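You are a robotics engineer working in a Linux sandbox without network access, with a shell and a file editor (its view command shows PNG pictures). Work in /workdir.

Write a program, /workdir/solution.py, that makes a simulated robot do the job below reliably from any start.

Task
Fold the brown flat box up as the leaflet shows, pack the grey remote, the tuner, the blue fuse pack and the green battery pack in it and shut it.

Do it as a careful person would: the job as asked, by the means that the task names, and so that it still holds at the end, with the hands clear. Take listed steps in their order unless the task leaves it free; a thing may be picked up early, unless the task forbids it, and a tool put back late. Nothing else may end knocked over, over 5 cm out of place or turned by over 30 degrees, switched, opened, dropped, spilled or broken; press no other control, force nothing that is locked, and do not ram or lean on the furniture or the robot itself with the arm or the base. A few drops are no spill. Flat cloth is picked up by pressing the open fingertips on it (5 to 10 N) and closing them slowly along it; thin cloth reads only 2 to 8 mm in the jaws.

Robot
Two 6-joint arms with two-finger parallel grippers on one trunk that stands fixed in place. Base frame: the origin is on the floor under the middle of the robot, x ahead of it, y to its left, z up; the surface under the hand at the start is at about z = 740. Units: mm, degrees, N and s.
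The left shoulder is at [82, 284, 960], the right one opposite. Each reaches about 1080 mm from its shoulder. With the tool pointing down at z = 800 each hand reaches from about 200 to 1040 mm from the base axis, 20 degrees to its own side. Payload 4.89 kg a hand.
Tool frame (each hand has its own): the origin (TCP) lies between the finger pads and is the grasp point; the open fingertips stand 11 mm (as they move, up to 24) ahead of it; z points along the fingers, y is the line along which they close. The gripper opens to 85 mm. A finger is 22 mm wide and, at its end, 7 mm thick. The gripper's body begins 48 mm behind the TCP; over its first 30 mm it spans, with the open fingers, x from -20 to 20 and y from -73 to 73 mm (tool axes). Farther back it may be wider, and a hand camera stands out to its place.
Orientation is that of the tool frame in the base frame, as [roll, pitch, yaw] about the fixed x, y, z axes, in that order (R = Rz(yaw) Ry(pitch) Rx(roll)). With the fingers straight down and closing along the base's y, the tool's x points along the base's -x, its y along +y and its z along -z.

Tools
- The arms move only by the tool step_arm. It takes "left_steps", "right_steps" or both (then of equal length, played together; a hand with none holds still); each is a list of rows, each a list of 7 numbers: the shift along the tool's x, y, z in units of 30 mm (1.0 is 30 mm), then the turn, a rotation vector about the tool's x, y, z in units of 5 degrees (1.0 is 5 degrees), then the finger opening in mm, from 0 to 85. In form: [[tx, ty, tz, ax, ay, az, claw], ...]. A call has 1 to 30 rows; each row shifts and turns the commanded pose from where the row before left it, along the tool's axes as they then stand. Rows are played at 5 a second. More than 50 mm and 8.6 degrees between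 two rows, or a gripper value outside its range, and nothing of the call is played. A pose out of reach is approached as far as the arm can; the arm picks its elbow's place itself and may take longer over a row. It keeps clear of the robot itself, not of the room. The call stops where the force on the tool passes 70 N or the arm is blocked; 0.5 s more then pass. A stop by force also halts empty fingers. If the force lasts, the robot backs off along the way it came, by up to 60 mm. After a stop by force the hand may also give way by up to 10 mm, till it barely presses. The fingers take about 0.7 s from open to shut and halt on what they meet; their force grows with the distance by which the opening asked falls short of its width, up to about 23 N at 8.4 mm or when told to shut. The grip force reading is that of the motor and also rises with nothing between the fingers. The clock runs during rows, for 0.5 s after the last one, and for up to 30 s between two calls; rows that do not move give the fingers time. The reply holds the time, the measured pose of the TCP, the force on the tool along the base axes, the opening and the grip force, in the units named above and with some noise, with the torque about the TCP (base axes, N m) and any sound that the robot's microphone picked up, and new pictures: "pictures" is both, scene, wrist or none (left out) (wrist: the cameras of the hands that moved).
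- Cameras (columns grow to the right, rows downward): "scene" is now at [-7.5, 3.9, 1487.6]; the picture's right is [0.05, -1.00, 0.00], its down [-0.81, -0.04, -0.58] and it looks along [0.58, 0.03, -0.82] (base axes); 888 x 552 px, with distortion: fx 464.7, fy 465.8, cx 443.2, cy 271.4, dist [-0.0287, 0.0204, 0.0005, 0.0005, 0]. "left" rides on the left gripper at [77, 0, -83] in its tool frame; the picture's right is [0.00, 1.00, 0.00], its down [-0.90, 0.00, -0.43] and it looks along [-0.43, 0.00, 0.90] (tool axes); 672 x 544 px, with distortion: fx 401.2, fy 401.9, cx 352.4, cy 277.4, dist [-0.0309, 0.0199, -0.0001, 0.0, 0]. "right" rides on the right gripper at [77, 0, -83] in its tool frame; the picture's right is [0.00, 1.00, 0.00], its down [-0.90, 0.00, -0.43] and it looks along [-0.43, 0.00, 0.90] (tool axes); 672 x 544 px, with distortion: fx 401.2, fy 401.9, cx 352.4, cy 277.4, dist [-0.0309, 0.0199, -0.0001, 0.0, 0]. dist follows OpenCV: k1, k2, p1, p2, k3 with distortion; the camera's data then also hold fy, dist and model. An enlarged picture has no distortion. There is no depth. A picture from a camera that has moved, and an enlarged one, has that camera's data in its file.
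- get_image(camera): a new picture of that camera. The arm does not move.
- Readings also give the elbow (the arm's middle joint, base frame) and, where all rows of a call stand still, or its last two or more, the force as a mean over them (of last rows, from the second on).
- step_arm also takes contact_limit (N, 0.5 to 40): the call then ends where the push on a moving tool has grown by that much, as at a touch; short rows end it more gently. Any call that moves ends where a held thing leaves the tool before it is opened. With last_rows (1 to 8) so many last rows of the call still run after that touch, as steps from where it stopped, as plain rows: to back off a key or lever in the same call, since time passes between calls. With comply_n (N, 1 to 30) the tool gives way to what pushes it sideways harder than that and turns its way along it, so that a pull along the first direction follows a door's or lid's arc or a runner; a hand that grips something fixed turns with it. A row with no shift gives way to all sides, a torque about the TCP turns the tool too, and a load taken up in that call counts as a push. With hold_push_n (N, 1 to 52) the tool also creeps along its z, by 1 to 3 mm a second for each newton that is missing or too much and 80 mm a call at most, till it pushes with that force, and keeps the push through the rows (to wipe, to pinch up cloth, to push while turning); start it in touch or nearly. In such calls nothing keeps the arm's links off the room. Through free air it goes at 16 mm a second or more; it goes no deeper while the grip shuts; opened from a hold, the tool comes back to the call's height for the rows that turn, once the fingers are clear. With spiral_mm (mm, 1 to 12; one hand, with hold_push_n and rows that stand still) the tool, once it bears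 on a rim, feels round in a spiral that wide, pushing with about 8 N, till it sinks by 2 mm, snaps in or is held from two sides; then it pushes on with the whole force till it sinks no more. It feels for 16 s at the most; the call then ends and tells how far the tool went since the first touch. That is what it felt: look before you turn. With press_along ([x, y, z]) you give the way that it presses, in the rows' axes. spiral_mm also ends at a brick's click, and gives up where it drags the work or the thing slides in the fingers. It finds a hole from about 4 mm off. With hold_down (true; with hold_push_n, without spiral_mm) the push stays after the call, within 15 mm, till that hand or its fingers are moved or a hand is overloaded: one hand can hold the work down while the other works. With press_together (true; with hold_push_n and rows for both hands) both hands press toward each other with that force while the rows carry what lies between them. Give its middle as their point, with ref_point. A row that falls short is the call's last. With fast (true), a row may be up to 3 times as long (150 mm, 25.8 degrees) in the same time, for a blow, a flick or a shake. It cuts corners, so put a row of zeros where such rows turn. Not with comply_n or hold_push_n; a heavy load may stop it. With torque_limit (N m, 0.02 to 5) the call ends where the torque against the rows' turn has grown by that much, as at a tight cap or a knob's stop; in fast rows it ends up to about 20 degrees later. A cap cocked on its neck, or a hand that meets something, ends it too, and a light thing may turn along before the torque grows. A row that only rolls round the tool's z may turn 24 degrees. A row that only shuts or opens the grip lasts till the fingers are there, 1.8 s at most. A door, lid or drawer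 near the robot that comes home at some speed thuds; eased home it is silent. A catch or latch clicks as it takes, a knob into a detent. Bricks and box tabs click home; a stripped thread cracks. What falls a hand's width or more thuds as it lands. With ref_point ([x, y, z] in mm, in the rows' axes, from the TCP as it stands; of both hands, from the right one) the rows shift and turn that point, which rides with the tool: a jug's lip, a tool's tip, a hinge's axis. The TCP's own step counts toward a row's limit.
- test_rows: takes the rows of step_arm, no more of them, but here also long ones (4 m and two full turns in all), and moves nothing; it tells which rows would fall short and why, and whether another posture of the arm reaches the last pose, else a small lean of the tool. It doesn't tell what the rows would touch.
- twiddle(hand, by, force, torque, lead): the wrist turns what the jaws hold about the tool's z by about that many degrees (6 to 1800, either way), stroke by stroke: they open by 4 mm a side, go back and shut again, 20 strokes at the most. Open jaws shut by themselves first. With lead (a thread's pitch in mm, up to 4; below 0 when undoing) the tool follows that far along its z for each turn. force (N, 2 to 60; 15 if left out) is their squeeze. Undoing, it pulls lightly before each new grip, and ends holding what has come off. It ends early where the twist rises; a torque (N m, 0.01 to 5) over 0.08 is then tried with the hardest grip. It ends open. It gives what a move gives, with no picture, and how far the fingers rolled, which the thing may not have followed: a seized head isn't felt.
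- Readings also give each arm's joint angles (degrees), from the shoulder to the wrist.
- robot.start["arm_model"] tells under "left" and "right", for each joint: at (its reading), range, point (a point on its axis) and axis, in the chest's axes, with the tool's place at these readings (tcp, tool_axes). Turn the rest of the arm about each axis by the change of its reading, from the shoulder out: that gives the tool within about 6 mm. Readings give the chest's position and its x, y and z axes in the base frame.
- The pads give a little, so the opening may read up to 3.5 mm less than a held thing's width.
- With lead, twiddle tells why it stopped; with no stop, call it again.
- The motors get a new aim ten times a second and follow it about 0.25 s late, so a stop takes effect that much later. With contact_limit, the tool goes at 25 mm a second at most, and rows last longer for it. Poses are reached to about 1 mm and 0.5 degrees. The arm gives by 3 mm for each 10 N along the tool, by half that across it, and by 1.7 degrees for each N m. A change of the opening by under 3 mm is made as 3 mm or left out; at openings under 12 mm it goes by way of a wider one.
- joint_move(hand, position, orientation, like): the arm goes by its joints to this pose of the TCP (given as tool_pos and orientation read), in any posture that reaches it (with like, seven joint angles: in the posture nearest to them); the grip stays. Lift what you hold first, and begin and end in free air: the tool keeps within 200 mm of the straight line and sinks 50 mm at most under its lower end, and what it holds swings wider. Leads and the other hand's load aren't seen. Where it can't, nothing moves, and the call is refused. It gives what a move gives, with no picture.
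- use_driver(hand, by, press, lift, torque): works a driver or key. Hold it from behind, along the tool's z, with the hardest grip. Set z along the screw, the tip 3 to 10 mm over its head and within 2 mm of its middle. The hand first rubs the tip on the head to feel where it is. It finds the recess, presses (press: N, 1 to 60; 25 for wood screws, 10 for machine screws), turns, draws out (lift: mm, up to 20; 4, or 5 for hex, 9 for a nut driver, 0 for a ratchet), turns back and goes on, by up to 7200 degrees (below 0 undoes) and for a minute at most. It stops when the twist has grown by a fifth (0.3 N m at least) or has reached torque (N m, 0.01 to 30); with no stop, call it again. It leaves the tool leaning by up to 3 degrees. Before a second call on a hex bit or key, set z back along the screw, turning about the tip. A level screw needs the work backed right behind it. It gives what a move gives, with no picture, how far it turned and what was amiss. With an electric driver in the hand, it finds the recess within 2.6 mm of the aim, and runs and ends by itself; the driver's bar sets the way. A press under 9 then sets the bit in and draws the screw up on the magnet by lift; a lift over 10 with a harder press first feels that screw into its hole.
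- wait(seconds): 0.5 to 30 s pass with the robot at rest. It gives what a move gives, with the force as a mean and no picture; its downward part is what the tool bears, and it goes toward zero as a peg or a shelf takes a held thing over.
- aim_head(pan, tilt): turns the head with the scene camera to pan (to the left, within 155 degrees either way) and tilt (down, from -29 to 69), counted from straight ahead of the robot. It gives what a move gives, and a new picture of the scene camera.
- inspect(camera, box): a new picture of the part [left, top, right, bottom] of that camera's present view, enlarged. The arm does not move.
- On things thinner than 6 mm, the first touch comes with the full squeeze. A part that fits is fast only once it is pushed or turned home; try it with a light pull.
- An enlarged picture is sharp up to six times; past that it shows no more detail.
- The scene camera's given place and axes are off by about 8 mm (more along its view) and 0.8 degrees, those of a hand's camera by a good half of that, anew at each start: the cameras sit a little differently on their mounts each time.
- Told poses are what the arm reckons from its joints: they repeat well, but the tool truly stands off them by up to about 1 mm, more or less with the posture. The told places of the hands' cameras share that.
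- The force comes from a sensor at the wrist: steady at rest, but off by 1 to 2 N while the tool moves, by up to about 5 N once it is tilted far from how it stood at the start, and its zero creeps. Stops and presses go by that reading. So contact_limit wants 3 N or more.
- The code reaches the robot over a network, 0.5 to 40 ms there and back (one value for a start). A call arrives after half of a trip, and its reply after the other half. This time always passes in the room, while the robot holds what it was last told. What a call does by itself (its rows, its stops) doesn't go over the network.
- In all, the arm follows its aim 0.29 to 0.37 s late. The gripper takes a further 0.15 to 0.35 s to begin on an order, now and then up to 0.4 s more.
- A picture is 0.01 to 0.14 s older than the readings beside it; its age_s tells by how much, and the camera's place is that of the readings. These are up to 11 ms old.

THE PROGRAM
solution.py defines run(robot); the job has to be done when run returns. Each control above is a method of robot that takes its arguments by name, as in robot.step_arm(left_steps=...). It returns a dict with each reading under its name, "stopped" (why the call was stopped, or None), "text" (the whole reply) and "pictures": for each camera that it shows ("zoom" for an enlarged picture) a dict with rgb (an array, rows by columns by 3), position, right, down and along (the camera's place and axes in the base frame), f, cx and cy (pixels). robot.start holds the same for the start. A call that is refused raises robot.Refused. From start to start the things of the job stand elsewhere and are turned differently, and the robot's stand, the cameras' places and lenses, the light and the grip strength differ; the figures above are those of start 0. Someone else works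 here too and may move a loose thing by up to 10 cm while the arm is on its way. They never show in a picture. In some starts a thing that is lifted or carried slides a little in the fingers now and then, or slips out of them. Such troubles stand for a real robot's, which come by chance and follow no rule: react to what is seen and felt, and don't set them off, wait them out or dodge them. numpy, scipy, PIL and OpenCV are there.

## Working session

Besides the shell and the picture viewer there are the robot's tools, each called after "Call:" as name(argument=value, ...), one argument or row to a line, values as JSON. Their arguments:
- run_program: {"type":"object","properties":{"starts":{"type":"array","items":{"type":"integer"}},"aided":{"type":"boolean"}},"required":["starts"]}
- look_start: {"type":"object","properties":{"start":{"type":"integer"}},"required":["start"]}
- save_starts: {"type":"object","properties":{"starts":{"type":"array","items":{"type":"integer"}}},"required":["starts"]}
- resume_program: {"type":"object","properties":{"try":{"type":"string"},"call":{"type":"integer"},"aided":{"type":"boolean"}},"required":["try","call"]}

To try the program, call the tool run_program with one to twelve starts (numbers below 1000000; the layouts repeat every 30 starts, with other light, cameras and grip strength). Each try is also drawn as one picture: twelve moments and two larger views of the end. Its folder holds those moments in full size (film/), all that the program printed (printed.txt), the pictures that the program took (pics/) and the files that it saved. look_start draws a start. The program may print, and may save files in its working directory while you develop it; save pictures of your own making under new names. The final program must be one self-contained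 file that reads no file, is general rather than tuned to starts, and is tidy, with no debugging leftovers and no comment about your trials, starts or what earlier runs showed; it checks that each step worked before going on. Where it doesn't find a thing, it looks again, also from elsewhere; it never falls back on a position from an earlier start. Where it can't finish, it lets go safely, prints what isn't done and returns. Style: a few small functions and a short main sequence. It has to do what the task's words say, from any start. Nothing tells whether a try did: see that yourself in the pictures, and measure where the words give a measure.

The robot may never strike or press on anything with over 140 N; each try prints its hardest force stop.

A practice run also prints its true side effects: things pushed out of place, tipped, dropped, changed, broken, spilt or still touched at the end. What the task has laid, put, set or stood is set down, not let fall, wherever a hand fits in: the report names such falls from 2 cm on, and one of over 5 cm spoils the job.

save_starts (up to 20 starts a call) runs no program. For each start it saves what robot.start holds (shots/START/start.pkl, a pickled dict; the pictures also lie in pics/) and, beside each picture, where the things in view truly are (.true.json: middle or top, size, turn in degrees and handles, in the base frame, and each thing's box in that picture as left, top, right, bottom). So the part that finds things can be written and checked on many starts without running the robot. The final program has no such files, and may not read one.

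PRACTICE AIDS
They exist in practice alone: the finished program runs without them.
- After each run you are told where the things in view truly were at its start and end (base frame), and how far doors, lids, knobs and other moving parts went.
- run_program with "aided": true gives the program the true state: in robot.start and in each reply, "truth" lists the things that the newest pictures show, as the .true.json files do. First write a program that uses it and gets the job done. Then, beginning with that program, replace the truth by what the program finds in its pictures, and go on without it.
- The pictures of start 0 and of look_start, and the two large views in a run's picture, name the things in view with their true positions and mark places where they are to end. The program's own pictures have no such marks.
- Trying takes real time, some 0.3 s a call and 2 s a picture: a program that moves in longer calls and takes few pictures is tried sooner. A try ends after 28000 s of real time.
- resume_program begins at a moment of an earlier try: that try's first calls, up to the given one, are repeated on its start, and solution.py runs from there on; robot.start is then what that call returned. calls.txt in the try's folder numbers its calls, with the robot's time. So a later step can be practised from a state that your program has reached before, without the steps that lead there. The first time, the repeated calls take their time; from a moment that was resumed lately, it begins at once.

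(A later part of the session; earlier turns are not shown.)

View /workdir/pics/a.png

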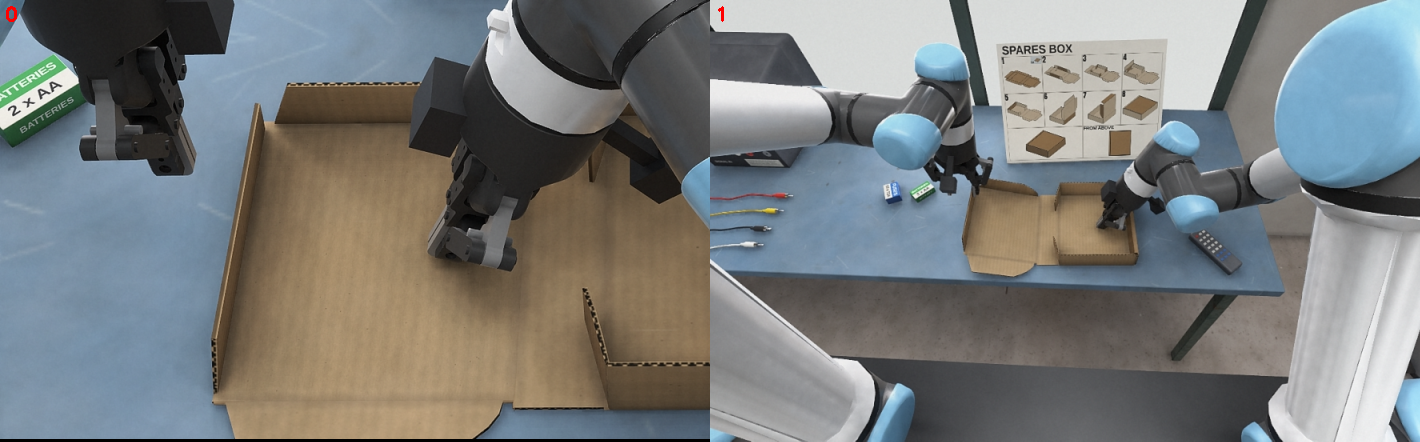

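```bash
cd /workdir; ls; ls dev; cat b.sh l.sh; cat dev/lib.py dev/ops.py
```

```text
__pycache__
b.sh
dev
geo.py
l.sh
pics
runs
sheet.py
shots
solution.py
start0
util.py
e1.py
e2.py
e3.py
e4.py
e5.py
e6.py
e7.py
lib.py
ops.py
ops2.py
ops3.py
#!/bin/bash
cd /workdir; cat $(for f in "$@"; do echo dev/$f.py; done) > solution.py; python3 -m py_compile solution.py
#!/bin/bash
cd /workdir; d=$(ls -d runs/*/ | tail -1); echo $d $(date +%T); cut -c1-${1:-330} $d/log.txt | sed "s/right /R/g; s/left /L/g; s/'//g; s/  */ /g"
import numpy as np, cv2, json, time
from scipy.spatial.transform import Rotation as Rot
np.set_printoptions(precision=1,suppress=True,linewidth=160)
_log=open('log.txt','w'); _print=print
def print(*a): _print(*a,file=_log,flush=True)
A=lambda *a: np.array(a if len(a)>1 else a[0],float)
unit=lambda v: A(v)/np.linalg.norm(v)
def rot(axis,deg): return Rot.from_rotvec(unit(axis)*np.radians(deg)).as_matrix()
def ori(z,x):
    z=unit(z); x=A(x); x=unit(x-z*(x@z)); return np.column_stack([x,np.cross(z,x),z])
DOWN=ori([0,0,-1],[-1,0,0])
HANDS=('left','right')
class Rig:
    def __init__(s,robot):
        s.robot=robot; s.cmd={}; s.truth={}; s.take(robot.start)
        for h in HANDS: s.cmd[h]=(*s.pose(h),min(85,s.r[h+'_finger_gap']))
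    def take(s,r):
        s.r=r
        if s.heard(): print('HEARD',r.get('time'),s.heard())
        for t in r.get('truth') or []: s.truth[t['name'].replace('brown flat box ','')]=dict(t,time=r.get('time'))
        return r
    def pose(s,h): return A(s.r[h+'_tool_pos']),Rot.from_euler('xyz',s.r[h+'_orientation'],degrees=True).as_matrix()
    def force(s,h): return A(s.r[h+'_force'])
    def sync(s,h): s.cmd[h]=(*s.pose(h),s.cmd[h][2])
    def go(s,left=None,right=None,step=30,turn=8,settle=0,**kw):
        """each of left/right: list of waypoints (p,R,claw), None entries keep"""
        way={h:(w if isinstance(w,list) else [w]) for h,w in (('left',left),('right',right)) if w is not None}
        rows={h:[] for h in way}; poses={h:[] for h in way}; cur={h:s.cmd[h] for h in way}
        for i in range(max(len(w) for w in way.values())):
            tgt={}; n=1
            for h,w in way.items():
                t=w[min(i,len(w)-1)]; t=tuple(t)+(None,)*(3-len(t))
                t=tuple(c if v is None else v for v,c in zip(t,cur[h])); tgt[h]=t
                n=max(n,int(np.ceil(np.linalg.norm(t[0]-cur[h][0])/step-1e-6)),int(np.ceil(np.degrees(Rot.from_matrix(cur[h][1].T@t[1]).magnitude())/turn-1e-6)))
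            for h in way:
                p0,R0,c0=cur[h]; p1,R1,c1=tgt[h]; rv=Rot.from_matrix(R0.T@R1).as_rotvec()/n
                for k in range(n):
                    R=R0@Rot.from_rotvec(rv*k).as_matrix()
                    rows[h].append([*map(float,R.T@(p1-p0)/n/30),*map(float,np.degrees(rv)/5),float(c1)])
                    poses[h].append((p0+(p1-p0)*(k+1)/n,R@Rot.from_rotvec(rv).as_matrix(),c1))
                cur[h]=tgt[h]
        for h in way:
            for k in range(settle): rows[h].append([0]*6+[float(cur[h][2])]); poses[h].append(cur[h])
        N=len(next(iter(rows.values()))); pics=kw.pop('pictures',None)
        for a in range(0,N,30):
            k=dict(kw)
            if pics and a+30>=N: k['pictures']=pics
            r=s.take(s.robot.step_arm(**{h+'_steps':rows[h][a:a+30] for h in way},**k))
            for h in way: s.cmd[h]=poses[h][min(a+30,N)-1]
            if r['stopped'] or 'hold_push_n' in kw or 'comply_n' in kw:
                for h in (HANDS if r['stopped'] else way): s.sync(h)
            if r['stopped']:
                if 'contact_limit' not in kw: print('STOP',r['stopped'][:70])
                break
        return r
    def mv(s,h,*w,**kw): return s.go(**{h:list(w)},**kw)
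    def insist(s,h,w,**kw):
        for _ in range(4):
            r=s.mv(h,w,**kw)
            if not r['stopped']: break
    def heard(s): return [l for l in s.r['text'].split('\n') if 'click' in l or 'thud' in l or 'crack' in l]
    def show(s,tag='',hands=HANDS):
        print(f"[{tag}] t={s.r['time']}",*[f"{h[0].upper()} p={s.pose(h)[0]} e={s.pose(h)[0]-s.cmd[h][0]} F={s.force(h)} gap={s.r[h+'_finger_gap']}" for h in hands],s.r['stopped'] or '',*[l for l in s.r['text'].split('\n') if 'sound' in l or 'hear' in l])
    def zoom(s,pt,half=150,cam='scene'):
        c=s.take2(s.robot.get_image(camera=cam))['pictures'][cam]
        d=A(pt)-c['position']; z=d@c['along']; u=c['cx']+c['f']*(d@c['right'])/z; v=c['cy']+c['f']*(d@c['down'])/z
        w=c['f']*half/z; H,W=c['rgb'].shape[:2]
        box=[int(max(0,u-w)),int(max(0,v-w*H/W)),int(min(W,u+w)),int(min(H,v+w*H/W))]
        return s.take2(s.robot.inspect(camera=cam,box=box))
    def take2(s,r):
        for t in r.get('truth') or []: s.truth[t['name'].replace('brown flat box ','')]=dict(t,time=s.r.get('time'))
        return r
    def angles(s,tag=''):
        print(f'<{tag}>',{k:t['now'] for k,t in s.truth.items() if 'now' in t and t['time']==s.r['time'] and abs(t['now'])>0.5},[(t['centre'],t['yaw'],t['tilt']) for k,t in s.truth.items() if k=='brown flat box'])
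class Frame:
    def __init__(s,c,yaw,z=740): s.o=A(c[0],c[1],z); s.yaw=yaw; s.R=rot([0,0,1],yaw)
    def p(s,*q): return s.o+s.R@A(*q)
    def d(s,*q): return s.R@A(*q)
    def ori(s,z,x): return s.R@ori(z,x)
    def inv(s,p): return s.R.T@(A(p)-s.o)
def true_frame(g):
    b=g.truth['brown flat box']; return Frame(b['centre'],b['yaw'])

TIP=23.6
def tcp(tip,R,off=(0,0,TIP)): return tip-R@A(off)
def hold(g,h,tip,R,N=20,claw=0):
    g.mv(h,(tcp(tip+A(0,0,6),R),R,claw))
    ax=R.T@A(0,0,-1)
    r=g.take(g.robot.step_arm(**{h+'_steps':[[0]*6+[claw]]*8},hold_push_n=N,hold_down=True,press_along=[float(v) for v in ax])); g.sync(h); return r
UP=A(0,0,1)
class Box:
    """X away from the robot, Y toward the lid, Z up from the table"""
    def __init__(s,c,yaw,z=740):
        s.o=A(c[0],c[1],z); R=rot(UP,yaw); s.flip=R[0,0]<0
        s.R=R@np.diag([-1 if s.flip else 1,1,1]); s.F,s.L=('left','right') if s.flip else ('right','left')
    def p(s,*q): return s.o+s.R@A(*q)
    def d(s,*q): return s.R@A(*q)
    def ori(s,z,x): return ori(s.d(z),s.d(x))
    def inv(s,p): return s.R.T@(A(p)-s.o)
def true_box(g):
    g.take2(g.robot.get_image(camera='scene')); b=g.truth['brown flat box']; return Box(b['centre'],b['yaw'])
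SH=lambda k:''.join(w[0].upper() if w in('left','right') else w[:2] for w in k.split())
def look(g,tag='',zoom=None,half=200):
    if zoom is None: g.take2(g.robot.get_image(camera='scene'))
    else: g.zoom(zoom,half)
    b=g.truth['brown flat box']
    print(tag,g.r['time'],'FR',g.force('right'),'FL',g.force('left'),' '.join(f"{SH(k)}={t['now']}" for k,t in sorted(g.truth.items()) if abs(t.get('now',0))>.9 and t['time']==g.r['time']),b['centre'],b['yaw'],b['tilt'])
def reach(R,n): return 11*abs(R[:,0]@n)+7*abs(R[:,1]@n)
def sc(t): t=np.radians(t); return np.sin(t),np.cos(t)
def lift_hand(g,h,z=900):
    p=g.cmd[h][0]; g.mv(h,(p+A(0,0,20),),(A(p[0],p[1],max(z,p[2]+25)),),settle=1); g.sync(h)
def edge_lift(g,h,hinge,out,L,R,N=15,top=60):
    """hinge: point at table level"""
    w=reach(R,out); probe=tcp(hinge+out*min(0,L-60)+out*max(0,L-60)+UP*3,R)
    g.mv(h,(probe+UP*70,R,0),(probe+UP*6,),settle=1); g.sync(h); g.mv(h,(probe-UP*4,),step=3,contact_limit=3)
    z=g.pose(h)[0][2]-3; edge=tcp(hinge+out*(L+w),R); print('card top',z+3-TIP); edge[2]=z+.5
    g.mv(h,(g.cmd[h][0]+UP*6,),(edge+out*6+UP*8,),(edge+out*6+UP*2,),(edge+out*6,),(edge+out*2,),(edge-out*3,),settle=1)
    f=g.force(h)@out; p0=g.pose(h)[0]; c=(p0-g.cmd[h][0])@out+(N-f)/2.8
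    print('edge',(p0-edge)@out,'z',p0[2]-z,'f',g.force(h),'c',c); p0[2]=edge[2]
    def at(t,c): s,k=sc(t); return p0+out*((L-c)*k-L)+UP*(L-c)*s
    g.mv(h,(at(0,c),),(at(0,c),),*[(at(t,c*min(1,(110-t)/65)),) for t in [*range(3,30,3),*range(30,top+1,5)]]); print('lifted',g.force(h))
    g.mv(h,(at(top,-8),),(at(top,-8)+out*(L*(1-sc(top)[1])+8),))
def sweep(g,h,hinge,out,up,R,r,angles,thick=1.5,**kw):
    """fingertip (vertical tool) pushes a panel, horizontal hinge"""
    w=reach(R,out); P=[]
    for t in angles:
        s,k=sc(t); q=hinge+out*(r*k+thick*s)+up*(r*s-thick*k); P.append((tcp(q+out*w,R),R))
    return g.mv(h,*P,**kw)
def over_fold(g,h,hinge,out,L,R,top,r=None,back=85,settle=2,wait=0):
    r=r or L-10; H=hinge+UP*1.5; w=reach(R,out)
    g.mv(h,(tcp(hinge+out*(L+w+4)+UP*8,R),))
    sweep(g,h,H,out,UP,R,r,[*range(20,top,6),top],settle=settle); wait and g.take(g.robot.wait(seconds=wait)); print('top',top,g.force(h))
    sweep(g,h,H,out,UP,R,r,range(top-10,top-back-1,-10))
def ear_path(B,sx,sy,R,angles,r=38,z=15):
    P=[]
    for t in angles:
        s,k=sc(t); e=B.d(-sx*s,sy*k,0); n=B.d(sx*k,sy*s,0)
        P.append((tcp(B.p(sx*101.5,sy*83.2,z)+e*r+n*(1.5+reach(R,n)),R),R,0))
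    return P

def ext(w): return TIP-(56.94-np.sqrt(57.15**2-(w/2-4.9)**2))*.906
def fold_ear(g,B,h,sx,sy,R,top=150):
    P=ear_path(B,sx,sy,R,[-40]); g.mv(h,(P[0][0]+UP*60,R,0),P[0])
    g.mv(h,*ear_path(B,sx,sy,R,[*range(-40,top,10),top]),settle=2)
    P=ear_path(B,sx,sy,R,range(top,30,-15)); g.mv(h,*P,(P[-1][0]+UP*60,))
def roll_pose(B,P,w,tau,X=0):
    s,k=sc(tau); R=B.ori([0,s,-k],[-1,0,0]); e=B.d(0,k,s)
    return (B.p(X,-86.5+P[0],P[1])-e*w/2-R[:,2]*ext(w),R,w)
def roll_point(al,tau,r=33):
    s,k=sc(al); s2,k2=sc(al/2); st,kt=sc(tau)
    C=A(7*s2+r*s-1.5*k,49.5+7*k2+r*k+1.5*s)
    return C-7*A(kt,st) if al+tau<90 else C

def roll(g,B,dbg=False):
    F=B.F; tau=30; w=47; st,kt=sc(tau)
    def raise_pose(t,r=86):
        s,k=sc(t); return roll_pose(B,A(-r*k-1.5*s,1.5+r*s-1.5*k)-7*A(kt,st),w,tau)
    p=roll_pose(B,A(-100,45),w,tau)
    g.mv(F,(p[0]+UP*70,p[1],w),p,*[raise_pose(t) for t in range(41,91,7)])
    if dbg: look(g,'raised',B.p(0,-80,40),150)
    g.mv(F,*[roll_pose(B,roll_point(a,tau),w,tau) for a in range(10,91,10)])
    if dbg: look(g,'90',B.p(0,-80,40),150)
    for a,tau in ((105,26),(120,22),(135,17),(150,12),(160,8),(170,4),(180,0)):
        P=roll_point(a,tau); w1=(P[0]+2.5)/sc(tau)[1]
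        if a==180: w1=8
        q=roll_pose(B,P,w1,tau)
        g.mv(F,(q[0],q[1],w),step=5,turn=3); g.mv(F,(None,None,w1)); w=w1
        if dbg: look(g,f'a{a} w={w1:.1f} gap={g.r[F+"_finger_gap"]} {[l for l in g.r["text"].split(chr(10)) if "click" in l]}')
```

```bash
cd /workdir; cat dev/ops2.py dev/ops3.py; cat dev/e6.py; ls -t dev | head; ls runs 2>/dev/null | tail
```

```text
STIFF=A(4.5,4.5,2.9)
def press(g,h,want,tries=3):
    """shift the aim of a hand that is in touch until the force on it is `want`"""
    for _ in range(tries):
        miss=want-g.force(h)
        if np.abs(miss).max()<3: break
        g.mv(h,(g.cmd[h][0]-miss/STIFF,),step=6,settle=1)
    print('press',h,g.force(h),'e',g.pose(h)[0]-g.cmd[h][0])
def hold(g,B,h,X,Y,R,N=48):
    p=tcp(B.p(X,Y,3),R); g.mv(h,(p+UP*8,R,0)); g.mv(h,(p-UP*7,),step=4,settle=1); press(g,h,UP*N)
def lift_hand(g,h,z=900):
    p=g.cmd[h][0]; q=g.pose(h)[0]; g.mv(h,(q+UP*6,),(A(q[0],q[1],max(z,q[2]+25)),))
def edge_lift(g,h,hinge,out,L,R,holder,N=17,top=60):
    probe=tcp(hinge+UP*3,R); aim=tcp(hinge+out*(L+reach(R,out)),R)
    g.mv(h,(probe+UP*75,R,0),(probe+UP*5,))
    press(g,holder,UP*48-out*N/2,2)
    g.mv(h,(probe-UP*4,),step=4,settle=1)
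    z=g.pose(h)[0][2]-3; print('card top',round(z+3-TIP,1),g.force(h)); aim[2]=z
    g.mv(h,(probe+UP*7,),(aim+out*7+UP*10,),(aim+out*7+UP*5,),(aim+out*7+UP*3.5,),settle=1)
    off=g.pose(h)[0][2]-g.cmd[h][0][2]; print('off',round(off,1),g.force(h))
    aim[2]-=off; inward=-out-UP*.3*max(0,out[0])
    g.mv(h,(aim+out*7,),(aim+out*3,),(aim,),(aim+inward*3,),settle=1)
    for _ in range(4):
        f=g.force(h)@out
        if f>N-2: break
        g.mv(h,(g.cmd[h][0]+inward*min(3.5,(N-f)/3),),settle=1)
    p=g.pose(h)[0]; c=(p-g.cmd[h][0])@out
    print('edge',round((p-aim)@out,1),'z',round(p[2]-z,1),'f',g.force(h),'c',round(c,1),'holder',g.force(holder))
    p0=g.cmd[h][0]+out*c
    def at(t,c): s,k=sc(t); return p0+out*((L-c)*k-L)+UP*(L-c)*s
    g.mv(h,*[(at(t,c),) for t in [*range(3,30,3),*range(30,top+1,5)]]); print('lifted',g.force(h))
    g.mv(h,(at(top,-8),),(at(top,-8)+out*(L*(1-sc(top)[1])+8),))
def front_up(g,B,X=0):
    h=B.F; out=B.d(0,-1,0); R=B.ori([0,0,-1],[0,-1,0])
    edge_lift(g,h,B.p(X,-138,0),out,48,R,B.L); look(g,'curled')
    def at(u,z): return (tcp(B.p(X,-86.5-u-11,z),R),)
    g.mv(h,at(106,30),at(106,4)); g.mv(h,*[at(*q) for q in ((97,4),(91,16),(83,31),(72,45))],step=6); look(g,'chain')
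    g.mv(h,at(55,61),at(37,65),step=6); look(g,'chain')
    g.mv(h,at(21,62),at(10,48),at(2,38),step=8,settle=3); look(g,'wall up',B.p(0,-80,30),150)
    g.mv(h,at(45,36),at(75,36),at(85,110))
def ear_pose(B,sx,sy,R,t):
    r=np.interp(t,[10,100],[43,32]); z=np.interp(t,[10,100],[7,20])
    s,k=sc(t); e=B.d(-sx*s,sy*k,0); n=B.d(sx*k,sy*s,0)
    return (tcp(B.p(sx*101.5,sy*83.2,z)+e*r+n*(1.5+reach(R,n)),R),R,0)
def fold_ear(g,B,h,sx,sy,R,top=150):
    P=ear_pose(B,sx,sy,R,-55); g.mv(h,(P[0]+UP*65,R,0),P)
    g.mv(h,*[ear_pose(B,sx,sy,R,t) for t in [*range(-50,top,10),top]],settle=2); print('ear',sx,sy,g.force(h))
    P=[ear_pose(B,sx,sy,R,t) for t in range(top,40,-15)]; g.mv(h,*P,(P[-1][0]+UP*60,))
def chain_point(t1,t2,t3,r):
    a=np.radians(np.cumsum([t1,t2,t3])); l=A(48,7,r)
    return A(-l@np.cos(a)-1.5*np.sin(a[2]),1.5+l@np.sin(a)-1.5*np.cos(a[2]))
def roll(g,B,dbg=False,X=-55):
    F,L=B.F,B.L; w=47; r=29
    def pose(t1,t2,t3,tau=30,w=47):
        P=chain_point(t1,t2,t3,r)
        if t1+t2+t3+tau<180: P=P-7*A(sc(tau)[1],sc(tau)[0])
        return roll_pose(B,P,w,tau,X)
    p=pose(35,0,30)
    g.mv(F,(p[0]+UP*50,p[1],w),p,*[pose(*q) for q in ((48,1,35),(56,3,44),(65,6,52),(77,9,60),(90,12,68),(90,14,80))],step=10)
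    for t2,t3,tau in ((14,92,26),(14,106,21),(14,121,15),(25,125,9),(40,125,4),(55,125,0)):
        P=chain_point(90,t2,t3,r); w1=(P[0]+4)/sc(tau)[1]
        if tau==0: w1=12
        if w-w1<3: w1=w
        q=roll_pose(B,P,w1,tau,X)
        g.insist(F,(q[0],q[1],w),step=6,turn=3); g.insist(F,(None,None,w1)); w=w1
        if dbg: look(g,f'a{t2+t3} w={w1:.1f} gap={g.r[F+"_finger_gap"]}')
    RP=B.ori([-.18,-.2,-1],[0,1,0]); top=tcp(B.p(62,-81,56),RP)
    lift_hand(g,L,840); g.mv(L,(top+UP*25,RP,0),(top+UP*4,)); look(g,'over',B.p(0,-80,40),150)
    f0=g.cmd[F][0]
    for d in (4,8,12,16,20):
        g.go(**{L:(top-UP*d,),F:(f0-UP*d*.5,)},step=3,settle=1); look(g,f'press {d} gap={g.r[F+"_finger_gap"]} z={B.inv(g.pose(L)[0])[2]-TIP:.1f}')
    look(g,'pressed',B.p(0,-80,40),150)
    g.mv(F,(None,None,30),settle=2); look(g,'opened'); lift_hand(g,L)
def crease_lid(g,B):
    F,L=B.F,B.L
    RH=B.ori([0,0.45,-1],[0,-1,0]); RV=B.ori([0,0,-1],[-1,0,0]); RY=B.ori([0,0,-1],[0,1,0])
    g.mv(L,(tcp(B.p(60,260,120),RV),RV,0)); g.mv(F,(tcp(B.p(0,175,110),RH),RH,0))
    hold(g,B,F,0,180,RH)
    for sx in (1,-1):
        H=B.p(sx*97,250,0); o=B.d(sx,0,0)
        edge_lift(g,L,H,o,40.5,RV,F); over_fold(g,L,H,o,40.5,RV,168,wait=2,back=90); lift_hand(g,L,850); look(g,'wing')
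    H=B.p(0,297.6,0); o=B.d(0,1,0)
    edge_lift(g,L,H,o,39.2,RY,F); over_fold(g,L,H,o,39.2,RY,172,wait=3,back=90); lift_hand(g,L,850); look(g,'flap',B.p(0,220,20))
    lift_hand(g,F,870)
def lid_point(B,R,t,u,s):
    """tcp with the fingertip on the lid's outer face, s from the lid hinge; back wall at t, lid hinge at u"""
    s1,k1=sc(t); s2,k2=sc(t+u); n=B.d(0,s2,-k2)
    return tcp(B.p(0,86.5+48*k1+s*k2,1.5+48*s1+s*s2)+n*(1.5+reach(R,n)),R)
def back_up(g,B):
    F,L=B.F,B.L
    RH=B.ori([0,0.45,-1],[0,-1,0]); RV=B.ori([0,0,-1],[-1,0,0]); RL=B.ori([0,-0.7,-1],[0,1,0])
    g.mv(F,(tcp(B.p(0,-10,110),RH),RH,0)); hold(g,B,F,0,-10,RH,30)
    p=B.p(0,296,30); g.mv(L,(p+UP*60,RV,40),(p,)); g.mv(L,(None,None,0),settle=1)
    H=B.p(0,86.5,1.5); ax=np.cross(B.d(0,1,0),UP)
    g.mv(L,*[(H+rot(ax,t)@(p-H),rot(ax,t*.5)@RV) for t in range(5,41,5)],settle=3); look(g,'pulled')
    g.mv(L,*[(H+rot(ax,t)@(p-H),rot(ax,t*.5)@RV) for t in range(35,14,-5)]); g.mv(L,(None,None,45),settle=1); lift_hand(g,L,900); look(g,'lid rest')
def run(robot):
    g=Rig(robot); B=true_box(g); F,L=B.F,B.L
    RL=B.ori([0,-0.45,-1],[0,1,0]); RH=B.ori([0,0.45,-1],[0,-1,0]); RV=B.ori([0,0,-1],[-1,0,0])
    g.go(**{F:(tcp(B.p(0,-40,60),RH),RH,0),L:(tcp(B.p(100,30,100),RV),RV,0)})
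    hold(g,B,F,0,-40,RH)
    for sx,w in ((1,8),(-1,8)):
        H=B.p(sx*101.5,20,0); o=B.d(sx,0,0)
        edge_lift(g,L,H,o,48,RV,F); over_fold(g,L,H,o,48,RV,158,wait=w); lift_hand(g,L,860); look(g,'side')
    for sx in (-1,1): fold_ear(g,B,L,sx,1,RV)
    lift_hand(g,L); lift_hand(g,F); look(g,'back ears')
    g.go(**{F:(tcp(B.p(120,-130,120),RV),RV,0),L:(tcp(B.p(0,40,120),RL),RL,0)})
    hold(g,B,L,0,40,RL); B=true_box(g)
    for sx in (1,-1): fold_ear(g,B,F,sx,-1,RV)
    lift_hand(g,F); look(g,'front ears',B.p(0,-30,20))
    front_up(g,B); look(g,'front lifted')
    B=true_box(g); roll(g,B,True)
    g.mv(F,(None,None,30),settle=2); lift_hand(g,F); look(g,'rolled',B.p(0,-30,20))
e7.py
ops3.py
ops2.py
lib.py
ops.py
e6.py
e5.py
e4.py
e3.py
e2.py
017_start0
018_start0
019_start0
020_start0
021_start0
022_start0
023_start0
024_start0
025_start0
026_start0
```

View /workdir/pics/leaf.png

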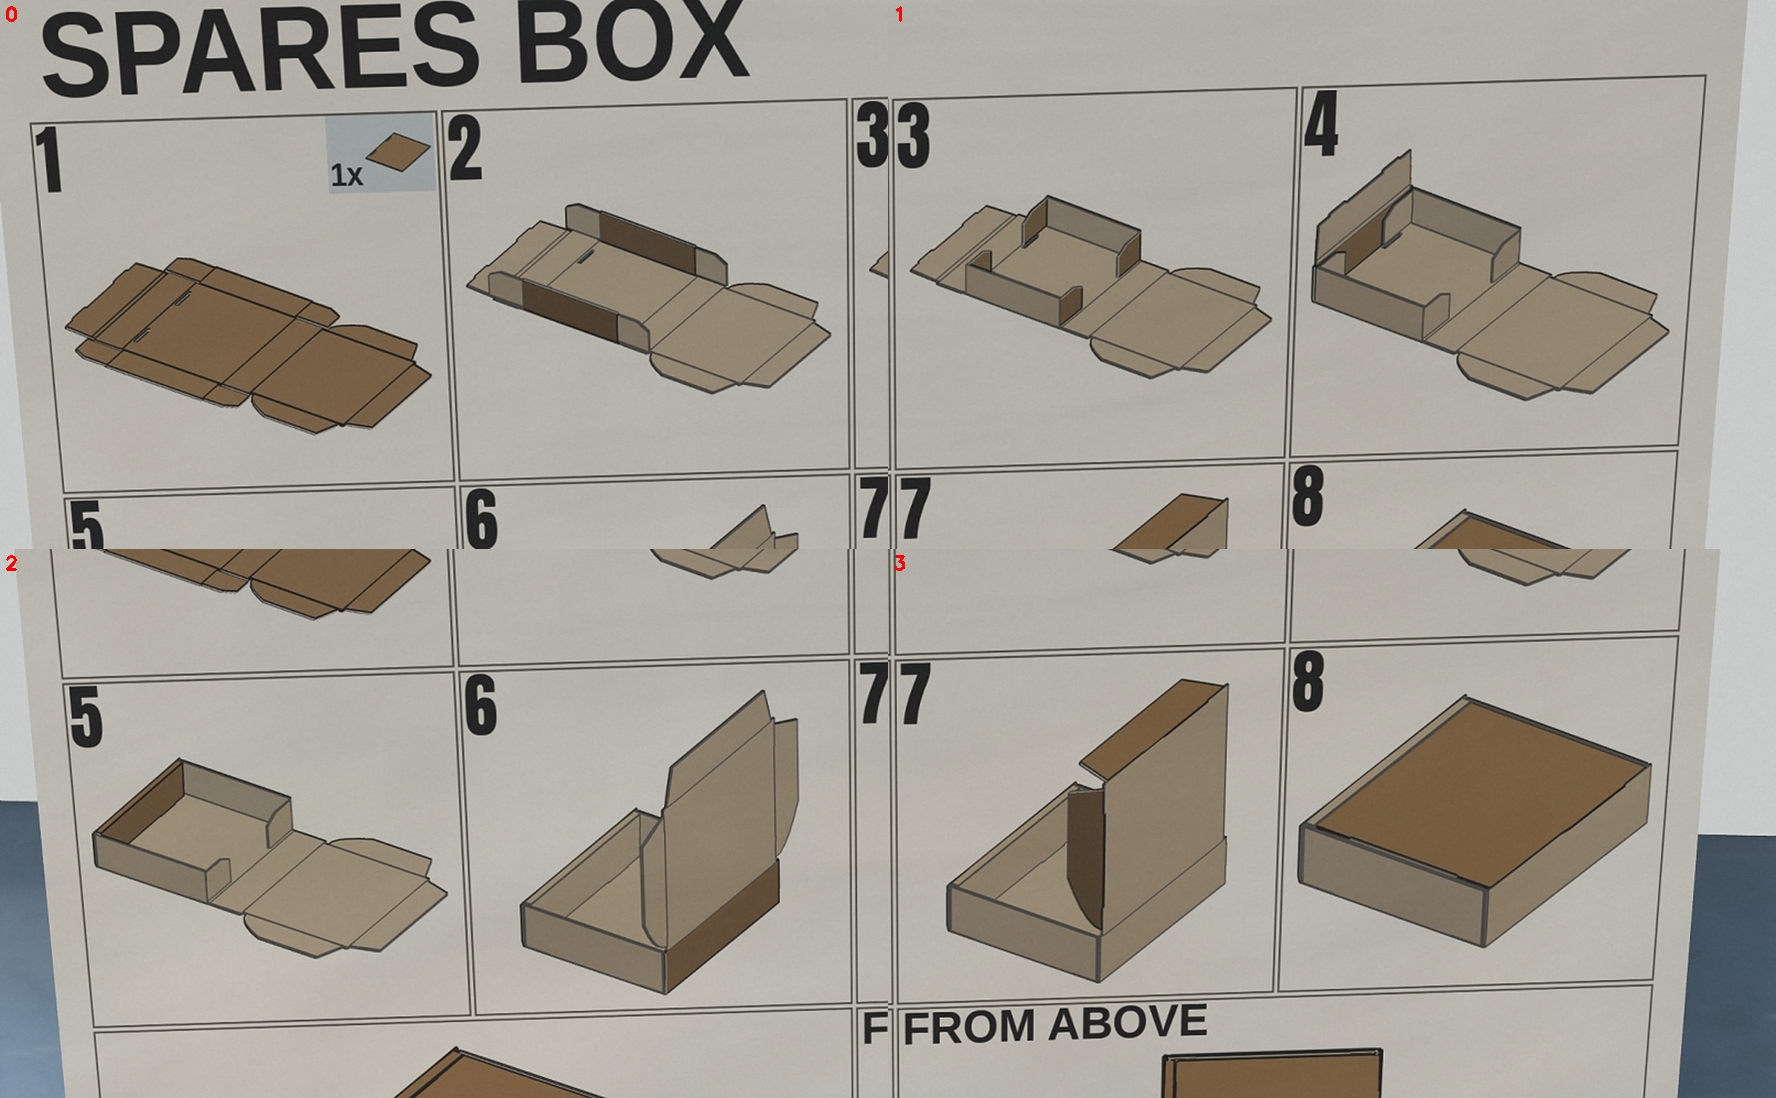

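```bash
cd /workdir; ./l.sh; ls runs/026_start0 runs/026_start0/pics | head -40; cat dev/e7.py; tail -5 runs/026_start0/calls.txt; cat sheet.py util.py; cat geo.py | head -60
```

```text
runs/026_start0/ 20:16:19
press R[-2.2 -1.2 47.9] e [ 3.4 0.4 21.3]
press R[-7.1 -1.6 49. ] e [ 1.6 0.7 21.1]
card top 742.9 [-1.4 0.9 10.2]
off -0.2 [-0.8 -0.1 0.9]
edge 0.1 z 0.7 f [17.7 0.3 1.2] c 5.8 holder [-8.5 0.7 49.5]
lifted [6.7 0.3 4.1]
top 168 [2.2 1.1 3.8]
wing 270.8 FR [-7.7 1.3 48.9] FL [-0.6 0.1 0.1] frwa=89.4 inwa=89.8 Lbaea=76.0 Lsi=89.3 Rbaea=77.0 Rliwi=94.1 Rsi=89.3 wato=89.4 [503.0, -35.0, 742.0] 3.0 0
press R[ 6. 0.7 46.2] e [ 6.4 0.6 22.2]
card top 742.8 [-4.8 1.2 14.7]
off -0.9 [-0.6 0.4 0.9]
edge 0.7 z -0.1 f [-16. -1. 4.4] c 5.0 holder [ 6.4 0.7 45.4]
lifted [-1.3 -0.1 0.3]
top 168 [-0.8 0.3 0.8]
wing 300.4 FR [ 6.2 0.3 45.6] FL [-0.6 0. 0. ] frwa=89.4 inwa=89.8 Lbaea=76.0 Lsi=89.3 Rbaea=77.0 Rliwi=94.0 Rsi=89.2 wato=89.4 [503.0, -35.0, 742.0] 3.0 0
press R[ 2.7 -6.7 49.2] e [ 5.3 -1.2 22.8]
card top 743.0 [-5.1 1.1 14. ]
off -1.3 [-0.4 0.2 0.8]
edge 0.1 z 0.5 f [-4.5 17. 2.2] c 4.2 holder [ 3.1 -6.7 49.3]
lifted [-6.8 13.6 13.1]
top 172 [0. 2.2 3.5]
flap 330.9 FR [ 3. -6. 48.7] FL [-0.8 0.3 0.1] frwa=89.4 inwa=89.8 Lbaea=76.0 Lsi=89.2 lifl=99.0 Rbaea=77.0 Rliwi=94.0 Rsi=89.2 wato=89.4 [503.0, -35.0, 742.0] 3.0 0
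press R[-2.4 0.8 27.4] e [ 1.7 -0.8 10.6]
pulled 346.8 FR [-2. -0.9 27.4] FL [-0.3 4. 2.2] frwa=89.4 inwa=89.8 Lfrea=89.6 Lsi=89.2 li=42.5 lifl=60.8 Rfrea=89.6 Rliwi=94.0 Rsi=89.2 wato=89.3 [502.0, -36.0, 741.0] 3.0 0
lid rest 352.9 FR [-1.8 -1.2 27.3] FL [-0.8 0.1 -0.2] frwa=89.4 inwa=89.8 Lbaea=76.0 Lfrea=89.6 Lsi=89.2 lifl=79.4 Rbaea=77.0 Rfrea=89.6 Rsi=89.2 wato=89.3 [502.0, -36.0, 741.0] 3.0 0
runs/026_start0:
calls.txt
film
film.png
log.txt
pics
printed.txt
solution.py

runs/026_start0/pics:
188_scene.json
188_scene.png
213_scene.json
213_scene.png
229_scene.json
229_scene.png
244_scene.json
244_scene.png
245_zoom.json
245_zoom.png
247_scene.json
247_scene.png
255_scene.json
255_scene.png
259_scene.json
259_scene.png
def run(robot):
    g=Rig(robot); B=true_box(g); F,L=B.F,B.L
    crease_lid(g,B); B=true_box(g); back_up(g,B)
216 346.8 s get_image
217 348.5 s step_arm
218 351.5 s step_arm
219 352.9 s step_arm
220 352.9 s get_image
import sys,cv2,numpy as np
def sheet(files,out,cols,scale=1.0,crop=None,labels=None):
    ims=[]
    for i,f in enumerate(files):
        im=cv2.imread(f) if isinstance(f,str) else f
        if crop: im=im[crop[1]:crop[3],crop[0]:crop[2]]
        im=cv2.resize(im,None,fx=scale,fy=scale,interpolation=cv2.INTER_AREA if scale<1 else cv2.INTER_CUBIC)
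        cv2.putText(im,str(labels[i]) if labels else str(i),(5,20),0,0.6,(0,0,255),2)
        ims.append(im)
    h=max(i.shape[0] for i in ims);w=max(i.shape[1] for i in ims)
    rows=(len(ims)+cols-1)//cols
    S=np.zeros((rows*h,cols*w,3),np.uint8)
    for i,im in enumerate(ims):
        S[i//cols*h:i//cols*h+im.shape[0],i%cols*w:i%cols*w+im.shape[1]]=im
    cv2.imwrite(out,S)
import json,cv2,numpy as np
def load(path):
    c=json.load(open(path.replace('.png','.json'))); c={k:(np.array(v) if isinstance(v,list) else v) for k,v in c.items()}
    c['rgb']=cv2.imread(path)[:,:,::-1].copy(); return c
def project(c,P):
    d=np.asarray(P,float)-c['position']; z=d@c['along']; x=d@c['right']/z; y=d@c['down']/z
    if c.get('dist') is not None:
        k1,k2,p1,p2,k3=c['dist']; r=x*x+y*y; s=1+k1*r+k2*r*r+k3*r**3
        x,y=x*s+2*p1*x*y+p2*(r+2*x*x),y*s+p1*(r+2*y*y)+2*p2*x*y
    return np.stack([c['cx']+c['f']*x,c['cy']+c.get('fy',c['f'])*y],-1)
def rect(c,o,yaw,xr,yr,s,z=743):
    a=np.radians(yaw); u,v=np.meshgrid(np.arange(xr[0],xr[1],1/s),np.arange(yr[0],yr[1],1/s))
    P=np.stack([o[0]+u*np.cos(a)-v*np.sin(a),o[1]+u*np.sin(a)+v*np.cos(a),0*u+z],-1)
    m=project(c,P).astype(np.float32); return cv2.remap(c['rgb'],m[...,0],m[...,1],cv2.INTER_CUBIC)
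import json,numpy as np,collections
D=collections.defaultdict(list)
for i in range(30):
    T={}
    for c in ['scene','left','right']:
        for t in json.load(open(f'shots/{i}/pics/000_{c}.true.json'))['things']: T[t['name']]=t
    b=T['brown flat box']; c=np.array(b['centre'][:2])
    a=T['brown flat box lid flap']['centre'][:2] if 'brown flat box lid flap' in T else None
    yaw=np.radians(b['yaw'])
    if a is not None:
        d=np.array(a)-c; yaw=np.arctan2(d[1],d[0])-np.pi/2
    R=np.array([[np.cos(yaw),-np.sin(yaw)],[np.sin(yaw),np.cos(yaw)]])
    for n,t in T.items():
        if n.startswith('brown flat box '):
            for k in ['centre','pivot','top']:
                if k in t: D[n[15:],k].append(R.T@(np.array(t[k][:2])-c))
            if 'handles' in t: D[n[15:],'handle'].append(R.T@(np.array(t['handles'][0][:2])-c))
    if 'leaflet' in T: print(i,T['leaflet'])
    if i>=28: print(i,b)
for k in sorted(D): print(k,len(D[k]),np.mean(D[k],0).round(1),np.std(D[k],0).round(1))
```

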